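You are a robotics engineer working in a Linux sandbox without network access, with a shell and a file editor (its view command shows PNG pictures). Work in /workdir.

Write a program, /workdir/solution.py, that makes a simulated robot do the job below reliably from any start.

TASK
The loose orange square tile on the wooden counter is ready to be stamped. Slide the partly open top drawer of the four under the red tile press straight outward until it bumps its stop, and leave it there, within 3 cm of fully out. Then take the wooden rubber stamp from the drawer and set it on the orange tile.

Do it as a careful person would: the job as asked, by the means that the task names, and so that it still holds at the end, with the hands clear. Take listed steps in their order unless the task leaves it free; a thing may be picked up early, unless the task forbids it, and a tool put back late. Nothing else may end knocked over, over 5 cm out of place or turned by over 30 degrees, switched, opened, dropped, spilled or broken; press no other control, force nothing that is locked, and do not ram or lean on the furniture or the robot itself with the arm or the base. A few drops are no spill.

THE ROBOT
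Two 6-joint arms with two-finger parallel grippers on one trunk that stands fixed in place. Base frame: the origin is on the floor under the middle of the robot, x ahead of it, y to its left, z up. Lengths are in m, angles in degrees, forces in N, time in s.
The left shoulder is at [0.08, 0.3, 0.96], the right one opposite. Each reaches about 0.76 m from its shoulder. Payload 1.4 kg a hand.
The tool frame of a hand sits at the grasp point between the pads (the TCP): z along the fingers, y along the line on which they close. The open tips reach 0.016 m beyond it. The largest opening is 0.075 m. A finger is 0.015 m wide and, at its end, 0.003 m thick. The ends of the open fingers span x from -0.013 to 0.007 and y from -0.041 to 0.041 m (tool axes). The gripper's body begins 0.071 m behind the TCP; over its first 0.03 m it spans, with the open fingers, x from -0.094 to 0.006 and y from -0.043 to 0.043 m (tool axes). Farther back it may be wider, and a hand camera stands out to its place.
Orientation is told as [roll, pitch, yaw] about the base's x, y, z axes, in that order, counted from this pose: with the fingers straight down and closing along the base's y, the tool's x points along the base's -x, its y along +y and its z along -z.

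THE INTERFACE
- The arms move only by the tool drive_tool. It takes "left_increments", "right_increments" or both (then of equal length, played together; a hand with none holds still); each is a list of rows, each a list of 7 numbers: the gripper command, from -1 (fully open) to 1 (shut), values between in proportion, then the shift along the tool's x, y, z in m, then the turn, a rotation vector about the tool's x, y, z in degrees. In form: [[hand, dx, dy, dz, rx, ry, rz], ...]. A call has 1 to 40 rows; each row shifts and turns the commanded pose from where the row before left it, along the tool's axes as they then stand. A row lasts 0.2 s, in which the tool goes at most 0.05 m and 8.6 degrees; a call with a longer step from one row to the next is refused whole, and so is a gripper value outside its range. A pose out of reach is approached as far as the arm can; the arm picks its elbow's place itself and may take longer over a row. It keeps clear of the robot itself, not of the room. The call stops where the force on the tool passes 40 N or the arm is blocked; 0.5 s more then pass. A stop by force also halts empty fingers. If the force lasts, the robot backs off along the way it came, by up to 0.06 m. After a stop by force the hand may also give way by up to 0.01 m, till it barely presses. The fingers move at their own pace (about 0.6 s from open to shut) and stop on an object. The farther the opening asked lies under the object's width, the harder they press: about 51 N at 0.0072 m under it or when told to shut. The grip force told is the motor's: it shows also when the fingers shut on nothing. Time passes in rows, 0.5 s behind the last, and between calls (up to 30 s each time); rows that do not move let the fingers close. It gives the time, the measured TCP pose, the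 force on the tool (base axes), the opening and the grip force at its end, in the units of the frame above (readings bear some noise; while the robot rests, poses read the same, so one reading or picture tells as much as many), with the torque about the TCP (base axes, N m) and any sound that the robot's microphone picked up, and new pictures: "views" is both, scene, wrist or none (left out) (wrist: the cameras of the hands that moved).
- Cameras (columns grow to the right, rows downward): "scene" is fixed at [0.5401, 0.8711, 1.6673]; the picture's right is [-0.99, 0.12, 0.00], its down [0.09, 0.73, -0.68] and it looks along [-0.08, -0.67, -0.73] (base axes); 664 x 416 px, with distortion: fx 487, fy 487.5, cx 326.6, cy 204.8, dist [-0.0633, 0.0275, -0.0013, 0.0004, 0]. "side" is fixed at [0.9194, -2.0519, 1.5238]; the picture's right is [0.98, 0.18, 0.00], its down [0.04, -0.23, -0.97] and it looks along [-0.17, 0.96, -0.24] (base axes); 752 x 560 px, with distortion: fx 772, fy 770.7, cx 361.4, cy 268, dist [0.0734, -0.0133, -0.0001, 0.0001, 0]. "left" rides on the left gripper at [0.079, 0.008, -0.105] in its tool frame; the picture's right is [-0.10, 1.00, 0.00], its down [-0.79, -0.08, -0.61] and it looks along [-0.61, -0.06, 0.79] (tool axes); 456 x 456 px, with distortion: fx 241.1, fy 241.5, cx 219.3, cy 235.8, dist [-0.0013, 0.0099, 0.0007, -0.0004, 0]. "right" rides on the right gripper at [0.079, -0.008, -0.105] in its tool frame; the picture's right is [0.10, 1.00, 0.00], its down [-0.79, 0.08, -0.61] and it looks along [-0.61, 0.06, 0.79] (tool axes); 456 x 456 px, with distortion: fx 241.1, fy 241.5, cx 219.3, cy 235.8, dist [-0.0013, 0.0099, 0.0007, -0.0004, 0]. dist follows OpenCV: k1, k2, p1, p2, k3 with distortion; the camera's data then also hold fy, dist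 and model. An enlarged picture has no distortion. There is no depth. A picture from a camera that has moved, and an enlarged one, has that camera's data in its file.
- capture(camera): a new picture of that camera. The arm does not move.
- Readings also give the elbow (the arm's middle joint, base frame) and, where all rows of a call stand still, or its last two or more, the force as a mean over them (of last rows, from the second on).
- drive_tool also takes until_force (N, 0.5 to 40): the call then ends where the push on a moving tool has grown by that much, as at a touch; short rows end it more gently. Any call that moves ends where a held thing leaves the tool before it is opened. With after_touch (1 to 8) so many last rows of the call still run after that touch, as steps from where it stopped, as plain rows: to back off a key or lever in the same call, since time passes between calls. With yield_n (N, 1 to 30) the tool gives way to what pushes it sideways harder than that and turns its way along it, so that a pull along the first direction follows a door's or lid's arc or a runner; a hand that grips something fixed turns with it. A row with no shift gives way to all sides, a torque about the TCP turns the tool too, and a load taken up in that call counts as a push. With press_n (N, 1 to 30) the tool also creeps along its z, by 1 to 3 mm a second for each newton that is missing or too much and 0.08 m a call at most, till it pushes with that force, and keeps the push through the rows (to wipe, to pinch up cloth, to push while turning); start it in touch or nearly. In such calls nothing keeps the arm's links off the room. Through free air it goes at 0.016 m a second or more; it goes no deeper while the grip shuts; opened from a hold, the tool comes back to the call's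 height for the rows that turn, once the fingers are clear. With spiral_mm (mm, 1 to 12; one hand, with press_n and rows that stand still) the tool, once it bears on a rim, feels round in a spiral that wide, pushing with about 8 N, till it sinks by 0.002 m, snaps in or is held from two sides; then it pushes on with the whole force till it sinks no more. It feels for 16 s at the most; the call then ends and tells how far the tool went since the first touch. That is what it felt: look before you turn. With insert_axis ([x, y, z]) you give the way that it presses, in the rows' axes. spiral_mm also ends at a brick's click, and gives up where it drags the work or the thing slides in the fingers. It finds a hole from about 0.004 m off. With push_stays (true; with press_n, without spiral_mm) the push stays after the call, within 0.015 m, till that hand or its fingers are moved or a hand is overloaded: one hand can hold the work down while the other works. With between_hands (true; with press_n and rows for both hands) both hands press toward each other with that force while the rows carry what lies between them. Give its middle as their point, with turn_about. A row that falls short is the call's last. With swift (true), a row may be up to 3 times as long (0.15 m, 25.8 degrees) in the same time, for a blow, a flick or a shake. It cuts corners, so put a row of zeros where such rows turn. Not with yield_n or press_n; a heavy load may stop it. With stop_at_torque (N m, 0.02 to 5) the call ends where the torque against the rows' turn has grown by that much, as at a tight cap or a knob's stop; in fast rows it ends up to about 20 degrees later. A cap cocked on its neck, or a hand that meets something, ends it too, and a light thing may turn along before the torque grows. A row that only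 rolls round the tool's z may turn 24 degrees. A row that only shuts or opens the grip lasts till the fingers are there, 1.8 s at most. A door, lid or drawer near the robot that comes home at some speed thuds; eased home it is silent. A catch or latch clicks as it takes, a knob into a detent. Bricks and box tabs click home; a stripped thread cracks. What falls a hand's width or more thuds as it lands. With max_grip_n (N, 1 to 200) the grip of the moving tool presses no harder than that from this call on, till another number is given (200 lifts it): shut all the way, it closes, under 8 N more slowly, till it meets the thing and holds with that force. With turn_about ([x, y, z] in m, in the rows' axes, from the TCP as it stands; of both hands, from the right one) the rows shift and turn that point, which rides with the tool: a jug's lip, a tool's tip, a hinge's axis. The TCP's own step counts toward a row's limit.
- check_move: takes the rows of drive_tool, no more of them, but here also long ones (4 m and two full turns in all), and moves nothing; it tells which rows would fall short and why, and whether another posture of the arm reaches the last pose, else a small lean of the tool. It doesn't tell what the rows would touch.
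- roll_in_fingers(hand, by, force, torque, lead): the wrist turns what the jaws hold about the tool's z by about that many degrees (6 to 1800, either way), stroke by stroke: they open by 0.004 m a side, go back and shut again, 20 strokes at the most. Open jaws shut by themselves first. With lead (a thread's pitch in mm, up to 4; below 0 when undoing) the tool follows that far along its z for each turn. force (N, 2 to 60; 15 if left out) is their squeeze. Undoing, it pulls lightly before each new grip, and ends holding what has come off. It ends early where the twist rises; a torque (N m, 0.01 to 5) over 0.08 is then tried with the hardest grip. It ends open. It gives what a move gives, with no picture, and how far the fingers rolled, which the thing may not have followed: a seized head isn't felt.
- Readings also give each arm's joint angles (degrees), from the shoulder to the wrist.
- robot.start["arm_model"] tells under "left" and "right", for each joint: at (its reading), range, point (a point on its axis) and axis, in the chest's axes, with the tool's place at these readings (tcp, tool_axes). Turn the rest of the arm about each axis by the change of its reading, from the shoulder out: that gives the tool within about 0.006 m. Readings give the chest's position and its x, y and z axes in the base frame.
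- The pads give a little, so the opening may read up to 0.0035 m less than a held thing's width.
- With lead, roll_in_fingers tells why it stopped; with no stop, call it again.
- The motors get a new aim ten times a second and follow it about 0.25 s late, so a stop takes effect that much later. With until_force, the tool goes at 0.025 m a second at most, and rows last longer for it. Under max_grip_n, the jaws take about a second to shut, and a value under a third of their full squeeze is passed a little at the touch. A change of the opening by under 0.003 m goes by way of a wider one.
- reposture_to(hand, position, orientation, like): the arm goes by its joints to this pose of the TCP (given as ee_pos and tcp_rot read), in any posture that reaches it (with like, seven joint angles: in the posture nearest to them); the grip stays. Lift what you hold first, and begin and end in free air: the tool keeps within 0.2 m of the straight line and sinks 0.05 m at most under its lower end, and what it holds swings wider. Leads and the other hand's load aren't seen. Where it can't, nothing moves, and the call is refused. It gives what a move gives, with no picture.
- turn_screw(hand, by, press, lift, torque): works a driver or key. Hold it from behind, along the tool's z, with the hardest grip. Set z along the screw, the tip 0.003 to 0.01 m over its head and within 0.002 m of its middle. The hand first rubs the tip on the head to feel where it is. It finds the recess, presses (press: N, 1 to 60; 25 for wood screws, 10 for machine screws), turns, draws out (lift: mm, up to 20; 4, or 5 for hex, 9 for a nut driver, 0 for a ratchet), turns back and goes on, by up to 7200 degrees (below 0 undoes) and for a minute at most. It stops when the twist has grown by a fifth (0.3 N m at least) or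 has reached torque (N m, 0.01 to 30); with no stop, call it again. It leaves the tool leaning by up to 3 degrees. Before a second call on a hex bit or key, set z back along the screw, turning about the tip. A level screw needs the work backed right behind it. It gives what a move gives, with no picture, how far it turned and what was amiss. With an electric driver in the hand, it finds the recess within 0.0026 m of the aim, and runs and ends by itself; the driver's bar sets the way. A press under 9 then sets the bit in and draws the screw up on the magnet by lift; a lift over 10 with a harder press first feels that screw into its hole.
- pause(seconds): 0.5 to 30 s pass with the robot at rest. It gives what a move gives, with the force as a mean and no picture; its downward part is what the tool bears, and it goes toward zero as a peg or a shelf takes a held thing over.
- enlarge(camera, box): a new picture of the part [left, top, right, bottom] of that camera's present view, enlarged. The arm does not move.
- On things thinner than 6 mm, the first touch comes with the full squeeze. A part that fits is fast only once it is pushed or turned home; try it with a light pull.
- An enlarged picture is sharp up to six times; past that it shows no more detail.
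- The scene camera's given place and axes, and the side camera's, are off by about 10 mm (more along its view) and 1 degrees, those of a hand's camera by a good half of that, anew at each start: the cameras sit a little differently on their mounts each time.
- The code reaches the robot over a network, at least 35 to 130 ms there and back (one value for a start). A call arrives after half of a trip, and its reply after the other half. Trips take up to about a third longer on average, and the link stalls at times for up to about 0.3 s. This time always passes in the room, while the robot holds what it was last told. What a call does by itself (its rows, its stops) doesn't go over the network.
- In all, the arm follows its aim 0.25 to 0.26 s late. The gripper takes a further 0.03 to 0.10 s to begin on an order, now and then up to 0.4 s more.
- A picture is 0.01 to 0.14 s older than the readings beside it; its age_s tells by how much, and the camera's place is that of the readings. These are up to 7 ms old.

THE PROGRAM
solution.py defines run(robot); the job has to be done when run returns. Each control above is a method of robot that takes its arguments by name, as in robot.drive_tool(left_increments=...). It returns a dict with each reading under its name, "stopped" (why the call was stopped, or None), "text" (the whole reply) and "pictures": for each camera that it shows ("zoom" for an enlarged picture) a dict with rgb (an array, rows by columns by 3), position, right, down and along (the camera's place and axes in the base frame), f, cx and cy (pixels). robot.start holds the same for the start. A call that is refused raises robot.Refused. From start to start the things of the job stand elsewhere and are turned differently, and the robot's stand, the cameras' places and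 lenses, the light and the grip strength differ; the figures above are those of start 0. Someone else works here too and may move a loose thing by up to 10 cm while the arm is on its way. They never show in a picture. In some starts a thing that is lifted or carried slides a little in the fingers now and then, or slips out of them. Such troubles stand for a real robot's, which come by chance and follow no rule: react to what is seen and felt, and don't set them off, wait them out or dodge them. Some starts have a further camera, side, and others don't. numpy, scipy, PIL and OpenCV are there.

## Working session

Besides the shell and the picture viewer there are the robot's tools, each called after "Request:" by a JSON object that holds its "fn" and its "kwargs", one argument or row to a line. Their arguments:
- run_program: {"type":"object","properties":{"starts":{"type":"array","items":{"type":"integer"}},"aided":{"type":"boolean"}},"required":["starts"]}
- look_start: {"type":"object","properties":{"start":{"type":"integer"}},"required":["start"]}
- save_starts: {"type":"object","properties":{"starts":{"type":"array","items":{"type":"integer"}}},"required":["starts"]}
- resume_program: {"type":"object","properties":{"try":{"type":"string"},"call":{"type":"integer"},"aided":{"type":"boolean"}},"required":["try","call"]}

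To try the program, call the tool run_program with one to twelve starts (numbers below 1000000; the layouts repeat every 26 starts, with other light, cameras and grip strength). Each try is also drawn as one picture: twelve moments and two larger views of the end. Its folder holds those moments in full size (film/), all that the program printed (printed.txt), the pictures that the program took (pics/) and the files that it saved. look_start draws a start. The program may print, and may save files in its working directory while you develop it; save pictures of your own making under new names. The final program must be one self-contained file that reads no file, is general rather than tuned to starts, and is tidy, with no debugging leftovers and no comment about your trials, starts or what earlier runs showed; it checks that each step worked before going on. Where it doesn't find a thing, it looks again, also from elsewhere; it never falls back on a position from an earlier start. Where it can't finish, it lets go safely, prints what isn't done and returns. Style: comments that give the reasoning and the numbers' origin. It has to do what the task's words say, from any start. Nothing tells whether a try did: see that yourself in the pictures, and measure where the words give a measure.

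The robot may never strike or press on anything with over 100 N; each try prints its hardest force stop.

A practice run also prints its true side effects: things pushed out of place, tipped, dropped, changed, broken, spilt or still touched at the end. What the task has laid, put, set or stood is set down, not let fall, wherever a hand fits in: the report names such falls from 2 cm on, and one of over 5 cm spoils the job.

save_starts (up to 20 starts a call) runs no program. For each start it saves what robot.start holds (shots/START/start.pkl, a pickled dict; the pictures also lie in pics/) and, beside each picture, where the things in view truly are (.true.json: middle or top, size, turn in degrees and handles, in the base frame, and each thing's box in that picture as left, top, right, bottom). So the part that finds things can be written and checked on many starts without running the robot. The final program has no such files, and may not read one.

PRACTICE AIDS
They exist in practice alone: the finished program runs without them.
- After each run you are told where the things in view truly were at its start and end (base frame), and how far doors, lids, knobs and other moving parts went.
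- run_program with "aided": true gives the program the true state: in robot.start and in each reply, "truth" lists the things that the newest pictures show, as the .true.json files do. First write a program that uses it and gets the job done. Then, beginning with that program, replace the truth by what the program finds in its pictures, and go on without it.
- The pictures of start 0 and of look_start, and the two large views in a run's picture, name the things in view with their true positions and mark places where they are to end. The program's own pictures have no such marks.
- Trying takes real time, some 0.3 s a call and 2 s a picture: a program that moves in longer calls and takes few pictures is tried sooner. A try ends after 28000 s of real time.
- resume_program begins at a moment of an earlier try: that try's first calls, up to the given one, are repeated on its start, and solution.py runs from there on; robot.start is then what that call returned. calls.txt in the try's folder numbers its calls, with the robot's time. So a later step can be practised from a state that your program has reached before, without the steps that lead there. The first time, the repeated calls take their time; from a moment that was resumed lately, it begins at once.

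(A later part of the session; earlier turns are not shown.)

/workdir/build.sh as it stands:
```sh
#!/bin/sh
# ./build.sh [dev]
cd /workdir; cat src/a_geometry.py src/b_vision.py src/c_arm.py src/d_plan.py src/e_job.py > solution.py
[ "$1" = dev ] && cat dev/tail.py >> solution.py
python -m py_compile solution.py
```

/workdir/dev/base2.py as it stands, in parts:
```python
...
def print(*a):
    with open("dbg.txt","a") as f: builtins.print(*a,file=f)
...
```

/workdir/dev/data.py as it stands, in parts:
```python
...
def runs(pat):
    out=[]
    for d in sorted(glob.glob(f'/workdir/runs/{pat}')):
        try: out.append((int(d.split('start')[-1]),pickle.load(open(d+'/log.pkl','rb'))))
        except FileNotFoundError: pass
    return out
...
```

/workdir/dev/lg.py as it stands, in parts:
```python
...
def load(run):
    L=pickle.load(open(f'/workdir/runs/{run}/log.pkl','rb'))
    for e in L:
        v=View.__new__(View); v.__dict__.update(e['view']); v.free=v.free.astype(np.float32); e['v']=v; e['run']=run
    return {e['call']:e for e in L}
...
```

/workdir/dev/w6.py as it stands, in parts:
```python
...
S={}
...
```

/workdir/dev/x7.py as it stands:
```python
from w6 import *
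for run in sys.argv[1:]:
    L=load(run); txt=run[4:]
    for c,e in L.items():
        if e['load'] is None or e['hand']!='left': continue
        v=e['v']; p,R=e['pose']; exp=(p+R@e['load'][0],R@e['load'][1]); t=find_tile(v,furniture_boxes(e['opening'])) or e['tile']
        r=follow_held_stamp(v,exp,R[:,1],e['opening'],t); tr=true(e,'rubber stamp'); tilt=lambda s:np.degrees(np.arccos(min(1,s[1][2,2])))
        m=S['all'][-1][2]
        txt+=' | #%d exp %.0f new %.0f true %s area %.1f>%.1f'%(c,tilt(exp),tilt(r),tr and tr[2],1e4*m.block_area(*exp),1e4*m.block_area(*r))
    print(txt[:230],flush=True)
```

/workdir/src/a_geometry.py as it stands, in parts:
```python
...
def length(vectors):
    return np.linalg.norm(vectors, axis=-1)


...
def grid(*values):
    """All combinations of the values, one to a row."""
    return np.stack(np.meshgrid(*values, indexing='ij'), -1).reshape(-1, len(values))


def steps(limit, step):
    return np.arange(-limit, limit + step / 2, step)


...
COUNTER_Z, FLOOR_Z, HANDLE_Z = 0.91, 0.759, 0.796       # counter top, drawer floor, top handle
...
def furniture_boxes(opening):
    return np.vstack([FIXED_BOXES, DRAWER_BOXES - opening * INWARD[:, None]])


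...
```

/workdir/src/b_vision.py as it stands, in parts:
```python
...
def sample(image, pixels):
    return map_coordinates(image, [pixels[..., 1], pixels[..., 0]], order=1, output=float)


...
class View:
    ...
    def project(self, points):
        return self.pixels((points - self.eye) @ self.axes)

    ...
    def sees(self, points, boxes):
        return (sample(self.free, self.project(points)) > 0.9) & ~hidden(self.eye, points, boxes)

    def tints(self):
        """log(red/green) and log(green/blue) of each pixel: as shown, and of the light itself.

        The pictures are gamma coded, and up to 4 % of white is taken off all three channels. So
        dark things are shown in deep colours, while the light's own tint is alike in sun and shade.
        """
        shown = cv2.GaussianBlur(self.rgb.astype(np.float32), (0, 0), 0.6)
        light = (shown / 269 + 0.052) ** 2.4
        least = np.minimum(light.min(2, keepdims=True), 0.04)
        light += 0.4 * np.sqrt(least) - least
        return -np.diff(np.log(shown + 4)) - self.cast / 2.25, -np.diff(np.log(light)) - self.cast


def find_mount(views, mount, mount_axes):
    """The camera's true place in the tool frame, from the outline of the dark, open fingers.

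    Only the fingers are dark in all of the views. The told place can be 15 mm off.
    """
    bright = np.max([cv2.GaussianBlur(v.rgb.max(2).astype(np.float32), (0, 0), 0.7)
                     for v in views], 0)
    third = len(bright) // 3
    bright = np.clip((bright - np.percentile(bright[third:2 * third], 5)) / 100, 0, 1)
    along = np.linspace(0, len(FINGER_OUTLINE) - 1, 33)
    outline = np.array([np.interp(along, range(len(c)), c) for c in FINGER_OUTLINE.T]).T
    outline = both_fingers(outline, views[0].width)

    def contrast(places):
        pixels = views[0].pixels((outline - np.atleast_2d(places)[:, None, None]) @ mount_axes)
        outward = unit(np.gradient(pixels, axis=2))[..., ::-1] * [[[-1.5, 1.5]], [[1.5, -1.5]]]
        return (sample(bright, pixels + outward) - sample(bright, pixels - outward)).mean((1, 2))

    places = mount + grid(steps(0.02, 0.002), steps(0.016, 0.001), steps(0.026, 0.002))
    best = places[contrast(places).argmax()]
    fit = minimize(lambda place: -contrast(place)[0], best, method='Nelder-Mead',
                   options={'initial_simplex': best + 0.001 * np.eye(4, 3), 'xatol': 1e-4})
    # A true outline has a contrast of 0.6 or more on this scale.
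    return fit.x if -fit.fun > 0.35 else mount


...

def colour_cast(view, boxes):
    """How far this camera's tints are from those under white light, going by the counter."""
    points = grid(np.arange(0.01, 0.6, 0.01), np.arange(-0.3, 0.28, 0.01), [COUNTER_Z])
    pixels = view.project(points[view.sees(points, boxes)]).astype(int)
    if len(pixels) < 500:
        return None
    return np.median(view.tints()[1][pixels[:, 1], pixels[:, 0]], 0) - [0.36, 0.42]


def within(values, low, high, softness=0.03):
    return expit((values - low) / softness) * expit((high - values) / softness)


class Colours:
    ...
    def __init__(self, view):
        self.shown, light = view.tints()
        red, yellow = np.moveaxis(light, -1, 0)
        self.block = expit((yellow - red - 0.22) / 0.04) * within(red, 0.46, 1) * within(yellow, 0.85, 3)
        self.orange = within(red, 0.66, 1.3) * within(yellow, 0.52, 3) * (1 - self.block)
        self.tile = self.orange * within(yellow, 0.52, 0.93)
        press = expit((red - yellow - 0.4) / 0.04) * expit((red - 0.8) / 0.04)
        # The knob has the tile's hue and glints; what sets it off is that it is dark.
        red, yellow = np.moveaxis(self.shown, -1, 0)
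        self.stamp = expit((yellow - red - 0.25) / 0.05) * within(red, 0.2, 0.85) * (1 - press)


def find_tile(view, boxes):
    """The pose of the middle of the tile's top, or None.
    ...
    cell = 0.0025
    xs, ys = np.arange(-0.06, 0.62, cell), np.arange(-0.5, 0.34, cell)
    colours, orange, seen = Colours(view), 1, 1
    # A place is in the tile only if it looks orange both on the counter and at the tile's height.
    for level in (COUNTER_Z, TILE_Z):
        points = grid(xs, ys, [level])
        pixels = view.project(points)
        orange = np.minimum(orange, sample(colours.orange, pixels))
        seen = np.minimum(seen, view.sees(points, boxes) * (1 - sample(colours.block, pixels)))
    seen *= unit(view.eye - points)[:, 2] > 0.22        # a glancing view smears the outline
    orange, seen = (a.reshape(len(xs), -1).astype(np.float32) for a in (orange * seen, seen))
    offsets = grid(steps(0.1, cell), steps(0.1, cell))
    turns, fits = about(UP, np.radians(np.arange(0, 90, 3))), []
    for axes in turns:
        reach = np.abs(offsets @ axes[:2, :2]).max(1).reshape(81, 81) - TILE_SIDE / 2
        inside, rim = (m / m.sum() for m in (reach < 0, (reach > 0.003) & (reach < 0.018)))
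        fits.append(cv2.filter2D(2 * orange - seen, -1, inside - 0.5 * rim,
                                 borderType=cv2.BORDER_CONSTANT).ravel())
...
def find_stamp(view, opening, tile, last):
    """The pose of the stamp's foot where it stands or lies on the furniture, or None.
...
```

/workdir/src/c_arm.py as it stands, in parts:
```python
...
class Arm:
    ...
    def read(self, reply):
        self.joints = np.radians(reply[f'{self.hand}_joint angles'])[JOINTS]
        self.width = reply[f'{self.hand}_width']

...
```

```bash
cd /workdir; python - <<'EOF'
p='src/b_vision.py'; s=open(p).read()
old=s[s.index('def colour_cast'):s.index('def within')]
new='''def colour_cast(view, boxes):
    """How far this camera's tints are from those under white light, going by the counter."""
    points = grid(np.arange(0.01, 0.6, 0.01), np.arange(-0.3, 0.28, 0.01), [COUNTER_Z])
    columns, rows = view.project(points[view.sees(points, boxes)]).astype(int).T
    # Where a bright picture cuts the red off, the tint is too low.
    tints = view.tints()[1][rows, columns][view.rgb[rows, columns, 0] < 250]
    if len(tints) < max(500, 0.6 * len(rows)):
        return None
    return np.median(tints, 0) - [0.36, 0.42]


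'''
s=s.replace(old,new); open(p,'w').write(s)
EOF
cd dev; cat > y4.py <<'EOF'
"""exposure sweep: y4.py gains runs..."""
from w6 import *
import glob,os,copy
def gained(v,g):
    w=copy.copy(v); x=(v.rgb/269+.052)**2.4*g; w.rgb=np.clip((x**(1/2.4)-.052)*269,0,255).astype(np.uint8); w.cast=np.zeros(2); return w
def counter(v,B):
    points = grid(np.arange(0.01, 0.6, 0.01), np.arange(-0.3, 0.28, 0.01), [COUNTER_Z])
    px = v.project(points[v.sees(points, B)]).astype(int); return np.median(v.rgb[px[:,1],px[:,0],0])
targets=list(map(float,sys.argv[1].split(',')))
for run in sys.argv[2:] or [os.path.basename(d) for d in sorted(glob.glob('../runs/014_*'))]:
    L=load(run); es=[e for e in L.values() if e['hand']=='left']
    r0=counter(es[0]['v'],furniture_boxes(es[0]['opening']))
    for T in targets:
        g=((T/269+.052)/(r0/269+.052))**2.4 if T else 1; cast=None; out=[]
        for i,e in enumerate(es):
            v=gained(e['v'],g); B=furniture_boxes(e['opening'])
            if cast is None: cast=colour_cast(v,B)
            if cast is not None: v.cast=cast
            nx=es[min(i+1,len(es)-1)]; t=find_tile(v,B); ref=es[-1]['tile']
            s='T%s'%('-' if t is None else '%.0f'%(1000*length(t[0]-ref[0])))
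            if e['opening']>.4 and e['load'] is None:
                S['all']=[]; r=find_stamp(v,e['opening'],ref,e['stamp']); rs=nx['stamp'] if nx['load'] is None or 1 else None
                s+=' S%s/%.2f'%('-' if r is None else '%.0f%s'%(1000*length(r[0]-rs[0]) if nx['load'] is None else 1000*length(r[0]-e['stamp'][0]),'' if r[1][2,2]>.9 else 'L'),max([x[0] for x in S['all']]+[0]))
            out.append(s)
        print(run[9:],int(T),None if cast is None else cast.round(2),' | '.join(out),flush=True)
EOF
(python y4.py 0,130,270,300 014_start11{1,4,6,7,8} 014_start120 > /tmp/a.txt &  python y4.py 0,130,270,300 014_start12{1,2,3,4,5,6} > /tmp/b.txt; wait); cat /tmp/a.txt /tmp/b.txt
```

```text
111 0 [0.12 0.07] T3 | T4 S0/0.91 | T- S0/0.91 | T- S1/0.90 | T- | T0 | T1 S4/0.93
111 130 [0.09 0.02] T3 | T3 S0/0.90 | T- S0/0.90 | T- S1/0.89 | T- | T0 | T0 S5/0.84
111 270 None T5 | T- S0/0.92 | T- S0/0.91 | T- S1/0.90 | T- | T- | T- S-/0.57
111 300 None T- | T- S0/0.91 | T- S0/0.91 | T- S1/0.90 | T- | T- | T- S-/0.45
114 0 [0.09 0.09] T1 | T3 S0/0.92 | T- S0/0.86 | T- S3/0.86 | T- | T0 | T2 S6/0.93
114 130 [ 0.04 -0.01] T- | T- S0/0.90 | T- S0/0.86 | T- S3/0.85 | T- | T- | T- S4/0.78
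114 270 None T1 | T3 S0/0.93 | T- S0/0.88 | T- S3/0.87 | T- | T- | T1 S6/0.72
114 300 None T- | T3 S0/0.93 | T- S0/0.88 | T- S3/0.87 | T- | T- | T- S-/0.67
116 0 [ 0.01 -0.11] T5 | T5 S0/0.90 | T- S0/0.88 | T- S2/0.87 | T- | T0 | T4 S3/0.75
116 130 [-0.02 -0.15] T5 | T- S0/0.89 | T- S0/0.86 | T- S2/0.85 | T- | T1 | T- S-/0.64
116 270 None T- | T4 S0/0.88 | T- S0/0.89 | T- S1/0.88 | T- | T- | T4 S3/0.81
116 300 None T- | T6 S0/0.88 | T- S0/0.89 | T- S2/0.88 | T- | T- | T- S4/0.74
117 0 [0.19 0.12] T2 | T2 S0/0.88 | T- S0/0.86 | T- S2/0.81 | T- | T0 | T4 S25/0.81
117 130 [0.1 0. ] T- | T1 S0/0.92 | T- S0/0.83 | T- S1/0.79 | T- | T1 | T- S22/0.70
117 270 None T0 | T- S0/0.93 | T- S0/0.84 | T- S1/0.80 | T- | T14 | T3 S-/0.51
117 300 None T- | T- S0/0.93 | T- S0/0.84 | T- S2/0.80 | T- | T- | T- S-/0.50
118 0 [0.21 0.1 ] T6 | T- S0/0.94 | T- S0/0.88 | T- S1/0.86 | T- | T0 | T1 S4/0.91
118 130 [ 0.14 -0.01] T- | T- S0/0.91 | T- S0/0.85 | T- S1/0.82 | T- | T1 | T- S3/0.85
118 270 None T6 | T- S0/0.92 | T- S0/0.86 | T- S1/0.84 | T- | T0 | T- S-/0.68
118 300 None T- | T- S0/0.90 | T- S0/0.86 | T- S1/0.84 | T- | T- | T- S-/0.66
120 0 [0.19 0.02] T9 | T- S0/0.88 | T- S0/0.90 | T- S1/0.86 | T- | T0 | T7 S7/0.90
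120 130 [ 0.11 -0.08] T- | T- S0/0.87 | T- S1/0.87 | T- S2/0.82 | T- | T- | T- S5/0.82
120 270 [0.47 0.17] T10 | T- S0/0.86 | T- S0/0.89 | T- S1/0.85 | T- | T- | T- S-/0.66
120 300 None T- | T- S0/0.88 | T- S0/0.89 | T- S1/0.86 | T- | T1 | T7 S6/0.72
121 0 [0.2  0.12] T5 | T1 S0/0.91 | T- S0/0.92 | T- S1/0.90 | T- | T0 | T2 S5/0.93
121 130 [ 0.12 -0.01] T- | T- S0/0.86 | T- S0/0.89 | T- S0/0.86 | T- | T1 | T- S4/0.75
121 270 None T6 | T16 S0/0.90 | T- S0/0.91 | T- S1/0.89 | T- | T8 | T3 S-/0.63
121 300 None T- | T- S0/0.91 | T- S0/0.91 | T- S1/0.88 | T- | T- | T- S-/0.57
122 0 [0.18 0.09] T6 | T- S0/0.93 | T- S0/0.89 | T- S0/0.89 | T- | T0 | T4 S5/0.89
122 130 [ 0.12 -0.01] T- | T- S0/0.91 | T- S0/0.86 | T- S0/0.86 | T- | T1 | T- S3/0.69
122 270 None T6 | T- S0/0.93 | T- S0/0.88 | T- S0/0.89 | T- | T- | T3 S7/0.69
122 300 None T- | T- S0/0.93 | T- S0/0.88 | T- S0/0.89 | T- | T- | T4 S-/0.64
123 0 [ 0.07 -0.13] T9 | T11 S0/0.86 | T- S0/0.89 | T- S1/0.87 | T- | T0 | T7 S5/0.90
123 130 [ 0.02 -0.17] T- | T- S0/0.86 | T- S0/0.86 | T- S1/0.85 | T- | T- | T- S6/0.75
123 270 None T9 | T- S1/0.81 | T- S0/0.90 | T- S1/0.88 | T- | T1 | T8 S5/0.84
123 300 None T- | T- S1/0.80 | T- S0/0.89 | T- S1/0.88 | T- | T- | T- S5/0.83
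124 0 [0.11 0.03] T1 | T1 S0/0.93 | T- S0/0.92 | T- S1/0.92 | T- | T0 | T2 S20L/0.82
124 130 [ 0.07 -0.03] T- | T- S0/0.91 | T- S0/0.89 | T- S1/0.90 | T- | T- | T- S4/0.71
124 270 None T- | T4 S0/0.93 | T- S0/0.92 | T- S2/0.93 | T- | T- | T- S-/0.61
124 300 None T- | T- S0/0.94 | T- S0/0.93 | T- S2/0.93 | T- | T- | T- S-/0.57
125 0 [ 0.04 -0.04] T4 | T- S0/0.88 | T- S0/0.88 | T- S2/0.87 | T- | T- | T1 | T0 | T5 S4/0.89
125 130 [ 0.   -0.09] T4 | T- S0/0.89 | T- S0/0.89 | T- S2/0.87 | T- | T- | T1 | T1 | T5 S3/0.86
125 270 None T5 | T- S0/0.89 | T- S0/0.89 | T- S3/0.88 | T- | T- | T2 | T3 | T5 S5/0.71
125 300 None T- | T- S0/0.88 | T- S0/0.90 | T- S3/0.88 | T- | T- | T- | T- | T- S5/0.68
126 0 [ 0.13 -0.02] T5 | T3 S0/0.93 | T- S0/0.87 | T- S2/0.85 | T- | T0 | T3 S2/0.78
126 130 [ 0.09 -0.07] T5 | T- S0/0.89 | T- S0/0.85 | T- S2/0.83 | T- | T- | T- S3/0.72
126 270 None T- | T7 S0/0.92 | T- S0/0.88 | T- S2/0.85 | T- | T2 | T6 S-/0.68
126 300 None T- | T- S0/0.93 | T- S0/0.88 | T- S2/0.86 | T- | T2 | T- S-/0.63
```

```bash
cd /workdir; python - <<'EOF'
p='src/b_vision.py'; s=open(p).read()
old=s[s.index('def colour_cast'):s.index('def within')]
new='''def colour_cast(view, boxes):
    """How far this camera's tints are from those under white light, going by the counter."""
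    points = grid(np.arange(0.01, 0.6, 0.01), np.arange(-0.3, 0.28, 0.01), [COUNTER_Z])
    pixels = view.project(points[view.sees(points, boxes)]).astype(int)
    if len(pixels) < 500:
        return None
    return np.median(view.tints()[1][pixels[:, 1], pixels[:, 0]], 0) - [0.36, 0.42]


'''
s=s.replace(old,new)
old='''        return -np.diff(np.log(shown + 4)) - self.cast / 2.25, -np.diff(np.log(light)) - self.cast
'''
new='''        red, yellow = np.moveaxis(-np.diff(np.log(light)), -1, 0)
        # Where a bright picture cuts the red off, the counter's and the tile's follows from their yellow.
        cut = (shown[..., 0] > 250) & (yellow < 0.85)
        light = np.dstack([np.where(cut, np.maximum(red, 1.6 * yellow - 0.2), red), yellow])
        return -np.diff(np.log(shown + 4)) - self.cast / 2.25, light - self.cast
'''
assert old in s; s=s.replace(old,new); open(p,'w').write(s)
EOF
cd dev; cat > y5.py <<'EOF'
from w6 import *
import glob,os,copy
exec(open('y4.py').read().split('targets=')[0])
for run in [os.path.basename(d) for d in sorted(glob.glob('../runs/014_*'))]+['015_start5']:
    L=load(run); es=[e for e in L.values() if e['hand']=='left']; ref=es[-1]['tile']
    r0=counter(es[0]['v'],furniture_boxes(es[0]['opening'])); out=[]
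    ev=[es[0],[e for e in es if e['load'] is not None][-1]]
    for T in (0,130,270,300):
        g=((T/269+.052)/(r0/269+.052))**2.4 if T else 1; cast=None; s=''
        for e in ev:
            v=gained(e['v'],g); B=furniture_boxes(e['opening'])
            if cast is None: cast=colour_cast(v,B)
            v.cast=cast
            P=ref[0]+grid(steps(.045,.005),steps(.045,.005),[0])@ref[1].T; P=P[v.sees(P,B)]; px=v.project(P).astype(int)
            s+=str(np.median(v.tints()[1][px[:,1],px[:,0]],0).round(2))
        out.append(s)
    print(run[9:],int(r0),' | '.join(out))
EOF
python y5.py
```

```text
111 158 [0.83 0.67][0.87 0.76] | [0.8  0.62][0.85 0.69] | [0.61 0.87][0.56 0.99] | [0.4  0.91][0.35 1.04]
114 214 [0.85 0.72][0.89 0.78] | [0.77 0.58][0.8  0.61] | [0.57 0.78][0.72 0.87] | [0.34 0.8 ][0.59 0.91]
116 190 [0.85 0.72][0.9  0.75] | [0.79 0.63][0.82 0.64] | [0.9  0.77][0.99 0.84] | [0.96 0.8 ][1.05 0.88]
117 223 [0.84 0.75][0.91 0.92] | [0.78 0.59][0.85 0.69] | [0.54 0.79][0.86 1.04] | [0.33 0.83][0.89 1.13]
118 216 [0.85 0.7 ][0.89 0.76] | [0.76 0.57][0.8 0.6] | [0.67 0.76][0.68 0.82] | [0.42 0.78][0.43 0.85]
120 231 [0.83 0.71][0.86 0.71] | [0.75 0.57][0.73 0.53] | [0.85 0.74][0.92 0.78] | [0.88 0.76][0.94 0.82]
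121 226 [0.84 0.7 ][0.93 0.91] | [0.76 0.56][0.85 0.68] | [0.64 0.73][0.88 1.02] | [0.34 0.75][0.88 1.09]
122 198 [0.86 0.7 ][0.88 0.72] | [0.78 0.58][0.8  0.59] | [0.59 0.78][0.7  0.83] | [0.36 0.8 ][0.47 0.86]
123 203 [0.82 0.67][0.86 0.7 ] | [0.75 0.58][0.77 0.59] | [0.82 0.71][0.9  0.75] | [0.84 0.73][0.91 0.77]
124 176 [0.84 0.69][0.85 0.72] | [0.79 0.61][0.79 0.61] | [0.61 0.79][0.87 0.93] | [0.37 0.83][0.92 1.01]
125 179 [0.86 0.75][0.9 0.8] | [0.8  0.65][0.84 0.68] | [0.88 0.87][0.96 0.95] | [0.61 0.91][0.68 1.  ]
126 173 [0.84 0.69][0.83 0.66] | [0.79 0.62][0.77 0.58] | [0.89 0.79][0.92 0.83] | [0.56 0.81][0.94 0.86]
5 255 [0.99 0.82][nan nan] | [0.81 0.67][nan nan] | [1.07 0.9 ][nan nan] | [1.37 1.07][nan nan]
numpy/_core/fromnumeric.py:3860: RuntimeWarning: Mean of empty slice.
  return _methods._mean(a, axis=axis, dtype=dtype,
numpy/_core/_methods.py:136: RuntimeWarning: invalid value encountered in divide
  ret = um.true_divide(
```

```bash
cd /workdir; python - <<'EOF'
p='src/b_vision.py'; s=open(p).read()
def rep(old,new):
    global s
    assert s.count(old)==1,old
    s=s.replace(old,new)
rep(s[s.index("        red, yellow = np.moveaxis(-np.diff(np.log(light)), -1, 0)"):s.index("def find_mount")],
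'''        return -np.diff(np.log(shown + 4)) - self.cast / 2.25, -np.diff(np.log(light)) - self.cast

    def cut_off(self):
        """The pixels that are too bright for their red to be known."""
        return self.rgb[..., 0] > 250


''')
rep(s[s.index("    pixels = view.project(points[view.sees(points, boxes)]).astype(int)"):s.index("def within")],
'''    columns, rows = view.project(points[view.sees(points, boxes)]).astype(int).T
    if len(rows) < 500:
        return None
    red, yellow = view.tints()[1][rows, columns].T
    # Warm light raises both tints, the red to about 1.1 times the yellow.
    red = np.where(view.cut_off()[rows, columns], np.maximum(red, 1.1 * yellow), red)
    return np.median([red, yellow], 1) - [0.36, 0.42]


''')
rep('''        self.orange = within(red, 0.66, 1.3) * within(yellow, 0.52, 3) * (1 - self.block)
        self.tile = self.orange * within(yellow, 0.52, 0.93)
''','''        self.orange = np.where(view.cut_off(), within(yellow, 0.54, 3),
                               within(red, 0.66, 1.3) * within(yellow, 0.48, 3) * (1 - self.block))
        self.tile = self.orange * np.where(view.cut_off(), 1, within(yellow, 0.52, 0.93))
''')
rep('''        seen = np.minimum(seen, view.sees(points, boxes) * (1 - sample(colours.block, pixels)))
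''','''        block = sample(colours.block * (1 - colours.orange), pixels)
        seen = np.minimum(seen, view.sees(points, boxes) * (1 - block))
''')
open(p,'w').write(s)
EOF
cd dev; (python y4.py 0,130,270,300 014_start11{1,4,6,7,8} 014_start120 > /tmp/a.txt &  python y4.py 0,130,270,300 014_start12{1,2,3,4,5,6} > /tmp/b.txt; wait); cat /tmp/a.txt /tmp/b.txt | sed 's/| T- S[0-9]*\/0.[89]. | T- S[0-9]*\/0.[789]. | T- |/|/'; python y4.py 0 015_start5
```

```text
111 0 [0.12 0.07] T3 | T4 S0/0.91 | T0 | T1 S4/0.93
111 130 [0.09 0.02] T3 | T3 S0/0.90 | T0 | T1 S5/0.83
111 270 [0.26 0.16] T3 | T7 S0/0.79 | T- S0/0.79 | T- S1/0.83 | T- | T13 | T1 S-/0.61
111 300 [0.27 0.16] T5 | T- S1/0.75 | T- S0/0.77 | T- S1/0.80 | T- | T17 | T1 S-/0.64
114 0 [0.09 0.09] T1 | T3 S0/0.92 | T0 | T2 S6/0.93
114 130 [ 0.04 -0.01] T1 | T- S0/0.90 | T1 | T- S4/0.79
114 270 [0.21 0.12] T3 | T3 S0/0.81 | T- S0/0.71 | T- S4/0.77 | T- | T1 | T2 S7/0.83
114 300 [0.22 0.11] T4 | T4 S0/0.77 | T- S0/0.68 | T- S4/0.72 | T- | T2 | T3 S6/0.68
116 0 [ 0.01 -0.11] T5 | T4 S0/0.90 | T0 | T4 S3/0.75
116 130 [-0.02 -0.15] T5 | T- S0/0.89 | T1 | T- S-/0.65
116 270 [ 0.02 -0.08] T6 | T4 S0/0.88 | T2 | T4 S4/0.75
116 300 [-0.  -0.1] T5 | T5 S0/0.88 | T2 | T4 S-/0.65
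117 0 [0.19 0.11] T2 | T2 S0/0.88 | T0 | T4 S25/0.81
117 130 [0.1 0. ] T3 | T1 S0/0.92 | T1 | T4 S22/0.69
117 270 [0.24 0.14] T4 | T4 S0/0.81 | T0 | T4 S-/0.65
117 300 [0.25 0.14] T4 | T6 S0/0.79 | T- | T5 S-/0.58
118 0 [0.21 0.1 ] T6 | T- S0/0.94 | T0 | T3 S4/0.91
118 130 [ 0.14 -0.01] T- | T- S0/0.91 | T1 | T1 S3/0.86
118 270 [0.24 0.13] T7 | T- S0/0.91 | T1 | T2 S4/0.77
118 300 [0.25 0.14] T7 | T- S0/0.88 | T1 | T3 S3/0.70
120 0 [0.19 0.01] T9 | T- S0/0.88 | T0 | T7 S7/0.89
120 130 [ 0.11 -0.08] T- | T- S0/0.87 | T- | T- S5/0.83
120 270 [0.15 0.03] T10 | T- S0/0.89 | T1 | T7 S7/0.83
120 300 [0.15 0.04] T11 | T- S0/0.89 | T1 | T6 S6/0.75
121 0 [0.2  0.12] T5 | T1 S0/0.91 | T1 | T2 S6/0.93
121 130 [ 0.12 -0.01] T- | T1 S0/0.86 | T1 | T- S4/0.77
121 270 [0.24 0.14] T7 | T1 S0/0.88 | T0 | T2 S5/0.87
121 300 [0.26 0.15] T6 | T4 S0/0.85 | T2 | T2 S4/0.76
122 0 [0.18 0.09] T6 | T- S0/0.93 | T0 | T4 S6/0.90
122 130 [ 0.12 -0.01] T5 | T- S0/0.91 | T1 | T- S3/0.70
122 270 [0.23 0.13] T7 | T- S0/0.90 | T1 | T4 S7/0.94
122 300 [0.24 0.13] T7 | T- S0/0.88 | T3 | T5 S8/0.85
123 0 [ 0.07 -0.13] T9 | T11 S0/0.86 | T1 | T7 S5/0.90
123 130 [ 0.02 -0.17] T- | T11 S0/0.86 | T1 | T- S6/0.76
123 270 [ 0.01 -0.11] T9 | T9 S0/0.84 | T2 | T8 S5/0.85
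123 300 [-0.01 -0.11] T10 | T8 S0/0.83 | T2 | T8 S5/0.80
124 0 [0.11 0.03] T1 | T1 S0/0.93 | T0 | T2 S20L/0.83
124 130 [ 0.07 -0.03] T1 | T2 S0/0.91 | T- | T- S22L/0.72
124 270 [0.19 0.09] T3 | T4 S0/0.88 | T1 | T3 S5/0.70
124 300 [0.18 0.07] T2 | T4 S0/0.88 | T1 | T3 S-/0.58
125 0 [ 0.04 -0.04] T5 | T- S0/0.88 | T- | T1 | T0 | T5 S4/0.89
125 130 [ 0.   -0.09] T4 | T- S0/0.89 | T- | T1 | T0 | T4 S3/0.86
125 270 [ 0.09 -0.01] T4 | T- S0/0.84 | T- | T2 | T1 | T4 S5/0.72
125 300 [ 0.08 -0.02] T7 | T- S0/0.84 | T6 | T6 | T- | T7 S5/0.70
126 0 [ 0.13 -0.02] T5 | T4 S0/0.93 | T0 | T3 S2/0.79
126 130 [ 0.09 -0.07] T5 | T- S0/0.89 | T2 | T- S3/0.73
126 270 [0.15 0.04] T5 | T5 S0/0.92 | T2 | T3 S2/0.74
126 300 [0.15 0.04] T6 | T5 S0/0.92 | T3 | T4 S3/0.69
5 0 [ 0.04 -0.06] T2 | T- S1/0.93 | T- S2/0.88 | T- S3/0.87 | T- | T2 S-/0.52 | T2 S-/0.49 | T2 S1L/0.80 | T- S1L/0.83 | T- S1L/0.85 | T- S0L/0.89 | T- S5L/0.77 | T- S1L/0.85 | T- S3L/0.80 | T- S1L/0.85 | T- S2L/0.79 | T- S1L/0.87 | T- S3L/0.78 | T- S1L/0.84 | T- S7L/0.78 | T- S1L/0.84 | T- S4L/0.77 | T- S1L/0.87 | T- S4L/0.76 | T- S1L/0.86
```

```bash
cd /workdir/dev; (python w6.py 2>&1 | cut -c1-230 > /tmp/a.txt & python x7.py > /tmp/b.txt 2>&1; wait); head -30 /tmp/a.txt; tail -25 /tmp/b.txt | cut -c1-160; cd ..; ./build.sh dev
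```

```text
0 |L1 T[ 1 -3] |L2 T[ 4 -4] S[ 1 -4  0]0 0.87/0.59 0.2s |L3 T[10 -3] S[ 2 -5  0]-1 0.87/0.53 0.2s |R6 T[5 3] S[5 1 0]2 0.77/0.50 0.3s
1 |L1 T[ 1 -1] |L2 T[ 3 -2] S[ 1 -3  0]1 0.88/0.65 0.2s |L3 T[ 6 -2] S[ 2 -3  0]1 0.91/0.63 0.2s |R6 T[2 1] S[4 1 0]-5 0.84/0.53 0.3s
3 |L1 T[ 2 -3] |L2 T[ 2 -3] S[ 2 -3  0]0 0.90/0.63 0.2s |L3 T[5 0] S[ 4 -3  0]0 0.92/0.67 0.2s |R6 TNone S[5 0 0]-7 0.71/0.49 0.3s
4 |L1 T[ 2 -4] |L2 T[ 2 -4] S[ 3 -5  0]2 0.87/0.58 0.2s |L3 T[ 8 -3] S[ 1 -6  0]0 0.90/0.59 0.2s |R6 T[2 0] S[6 0 0]-4 0.83/0.67 0.3s
8 |L1 T[ 3 -4] |L2 T[ 4 -4] S[ 1 -4  0]-2 0.89/0.50 0.2s |L3 TNone S[ 0 -5  0]0 0.90/0.53 0.2s |R6 TNone S[3 1 0]0 0.81/0.56 0.2s
10 |L1 T[ 1 -2] |L2 T[ 2 -4] S[ 2 -3  0]0 0.92/0.68 0.2s |L3 T[ 6 -3] S[ 1 -3  0]0 0.92/0.70 0.4s |R6 T[ 0 -1] S[3 0 0]0 0.86/0.68 0.3s
11 |L1 T[ 4 -5] |L2 T[ 7 -3] S[ 1 -3  0]7 0.86/0.64 0.2s |L3 TNone S[ 2 -3  0]0 0.92/0.77 0.2s |R6 TNone S[4 1 0]-9 0.75/0.48 0.2s
12 |L1 T[ 1 -2] |L2 T[ 3 -3] S[ 2 -3  0]0 0.90/0.82 0.2s |L3 T[ 2 -4] S[ 1 -2  0]0 0.93/0.63 0.2s |R6 T[ 2 -2] S[4 0 0]-1 0.84/0.44 0.2s
13 |L1 T[ 0 -3] |L2 T[ 1 -4] S[ 2 -4  0]-1 0.92/0.58 0.2s |L3 T[ 5 -4] S[ 2 -4  0]0 0.90/0.57 0.2s |R6 T[ 3 -1] S[4 0 0]0 0.87/0.56 0.2s
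14 |L1 T[ 2 -3] |L2 T[ 4 -4] S[ 1 -4  0]2 0.85/0.68 0.2s |L3 T[11  0] S[ 1 -4  0]0 0.88/0.67 0.2s |R6 TNone S[4 2 0]-7 0.79/0.54 0.3s
15 |L1 T[ 0 -3] |L2 T[ 2 -3] S[ 2 -3  0]0 0.91/0.78 0.2s |L3 TNone S[ 1 -3  0]-1 0.91/0.57 0.2s |R6 TNone S[ 5 -1  0]-6 0.80/0.46 0.3s
17 |L1 T[ 2 -3] |L2 T[ 3 -4] S[ 2 -4  0]-3 0.81/0.60 0.2s |L3 T[ 2 -4] S[ 3 -3  0]-1 0.86/0.46 0.2s |R6 TNone SNone 0.62/0.57 0.2s
18 |L1 T[ 3 -4] |L2 T[ 2 -3] S[ 2 -3  0]1 0.87/0.66 0.3s |L3 T[ 3 -4] S[ 0 -4  0]0 0.91/0.65 0.4s |R6 T[-3 -1] S[4 1 0]-8 0.77/0.48 0.2s
19 |L1 T[ 2 -1] |L2 T[ 4 -2] S[ 2 -3  0]0 0.92/0.80 0.2s |L3 T[ 9 -3] S[ 2 -3  0]0 0.90/0.60 0.2s |R6 T[5 1] S[4 0 0]-1 0.87/0.65 0.3s
20 |L1 TNone |L2 T[ 5 -2] S[ 2 -3  0]0 0.88/0.80 0.3s |L3 T[ 8 -1] S[ 0 -4  0]0 0.90/0.59 0.3s |R6 TNone S[2 0 0]-5 0.84/0.48 0.3s
22 |L1 T[ 2 -1] |L2 T[ 3 -3] S[ 2 -4  0]0 0.89/0.74 0.2s |L3 T[ 3 -3] S[ 2 -4  0]0 0.90/0.61 0.2s |R6 TNone S[5 0 0]-4 0.83/0.66 0.3s
23 |L1 T[ 1 -2] |L2 T[ 2 -3] S[ 2 -3  0]0 0.87/0.67 0.2s |L3 T[ 3 -3] S[ 1 -3  0]0 0.90/0.46 0.2s |R6 T[1 0] S[4 1 0]1 0.85/0.66 0.3s
25 |L1 T[ 1 -1] |L2 T[ 1 -3] S[ 1 -3  0]0 0.87/0.64 0.2s |L3 T[-2 -2] S[ 1 -3  0]-1 0.90/0.56 0.4s |R6 TNone S[5 0 0]1 0.79/0.68 0.3s
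010_start2 9  T[ 2 -2]
010_start2 27  T[ 0 -2] S[ 2 -3 -1]-2 0.90/0.48 0.2s
010_start2 30  TNone S[ 4  1 -1]-2 0.91/0.61 0.2s
010_start2 32  TNone S[ 8  2 -1]-1 0.91/0.64 0.2s
010_start2 41  TNone
010_start2 43  T[ 0 -2]
010_start2 45  T[ 1 -2]
010_start4 9  T[ 2 -3]
010_start4 27  T[ 0 -1] S[ 3 -4 -1]1 0.91/0.57 0.2s
010_start4 30  TNone S[ 2  0 -1]1 0.91/0.59 0.2s
010_start4 33  TNone S[ 5  1 -1]0 0.87/0.54 0.2s
010_start4 39  TNone
```

```bash
cd /workdir/dev; cat x7.py | head -30; cat /tmp/b.txt | head
```

```text
from w6 import *
for run in sys.argv[1:]:
    L=load(run); txt=run[4:]
    for c,e in L.items():
        if e['load'] is None or e['hand']!='left': continue
        v=e['v']; p,R=e['pose']; exp=(p+R@e['load'][0],R@e['load'][1]); t=find_tile(v,furniture_boxes(e['opening'])) or e['tile']
        r=follow_held_stamp(v,exp,R[:,1],e['opening'],t); tr=true(e,'rubber stamp'); tilt=lambda s:np.degrees(np.arccos(min(1,s[1][2,2])))
        m=S['all'][-1][2]
        txt+=' | #%d exp %.0f new %.0f true %s area %.1f>%.1f'%(c,tilt(exp),tilt(r),tr and tr[2],1e4*m.block_area(*exp),1e4*m.block_area(*r))
    print(txt[:230],flush=True)
```

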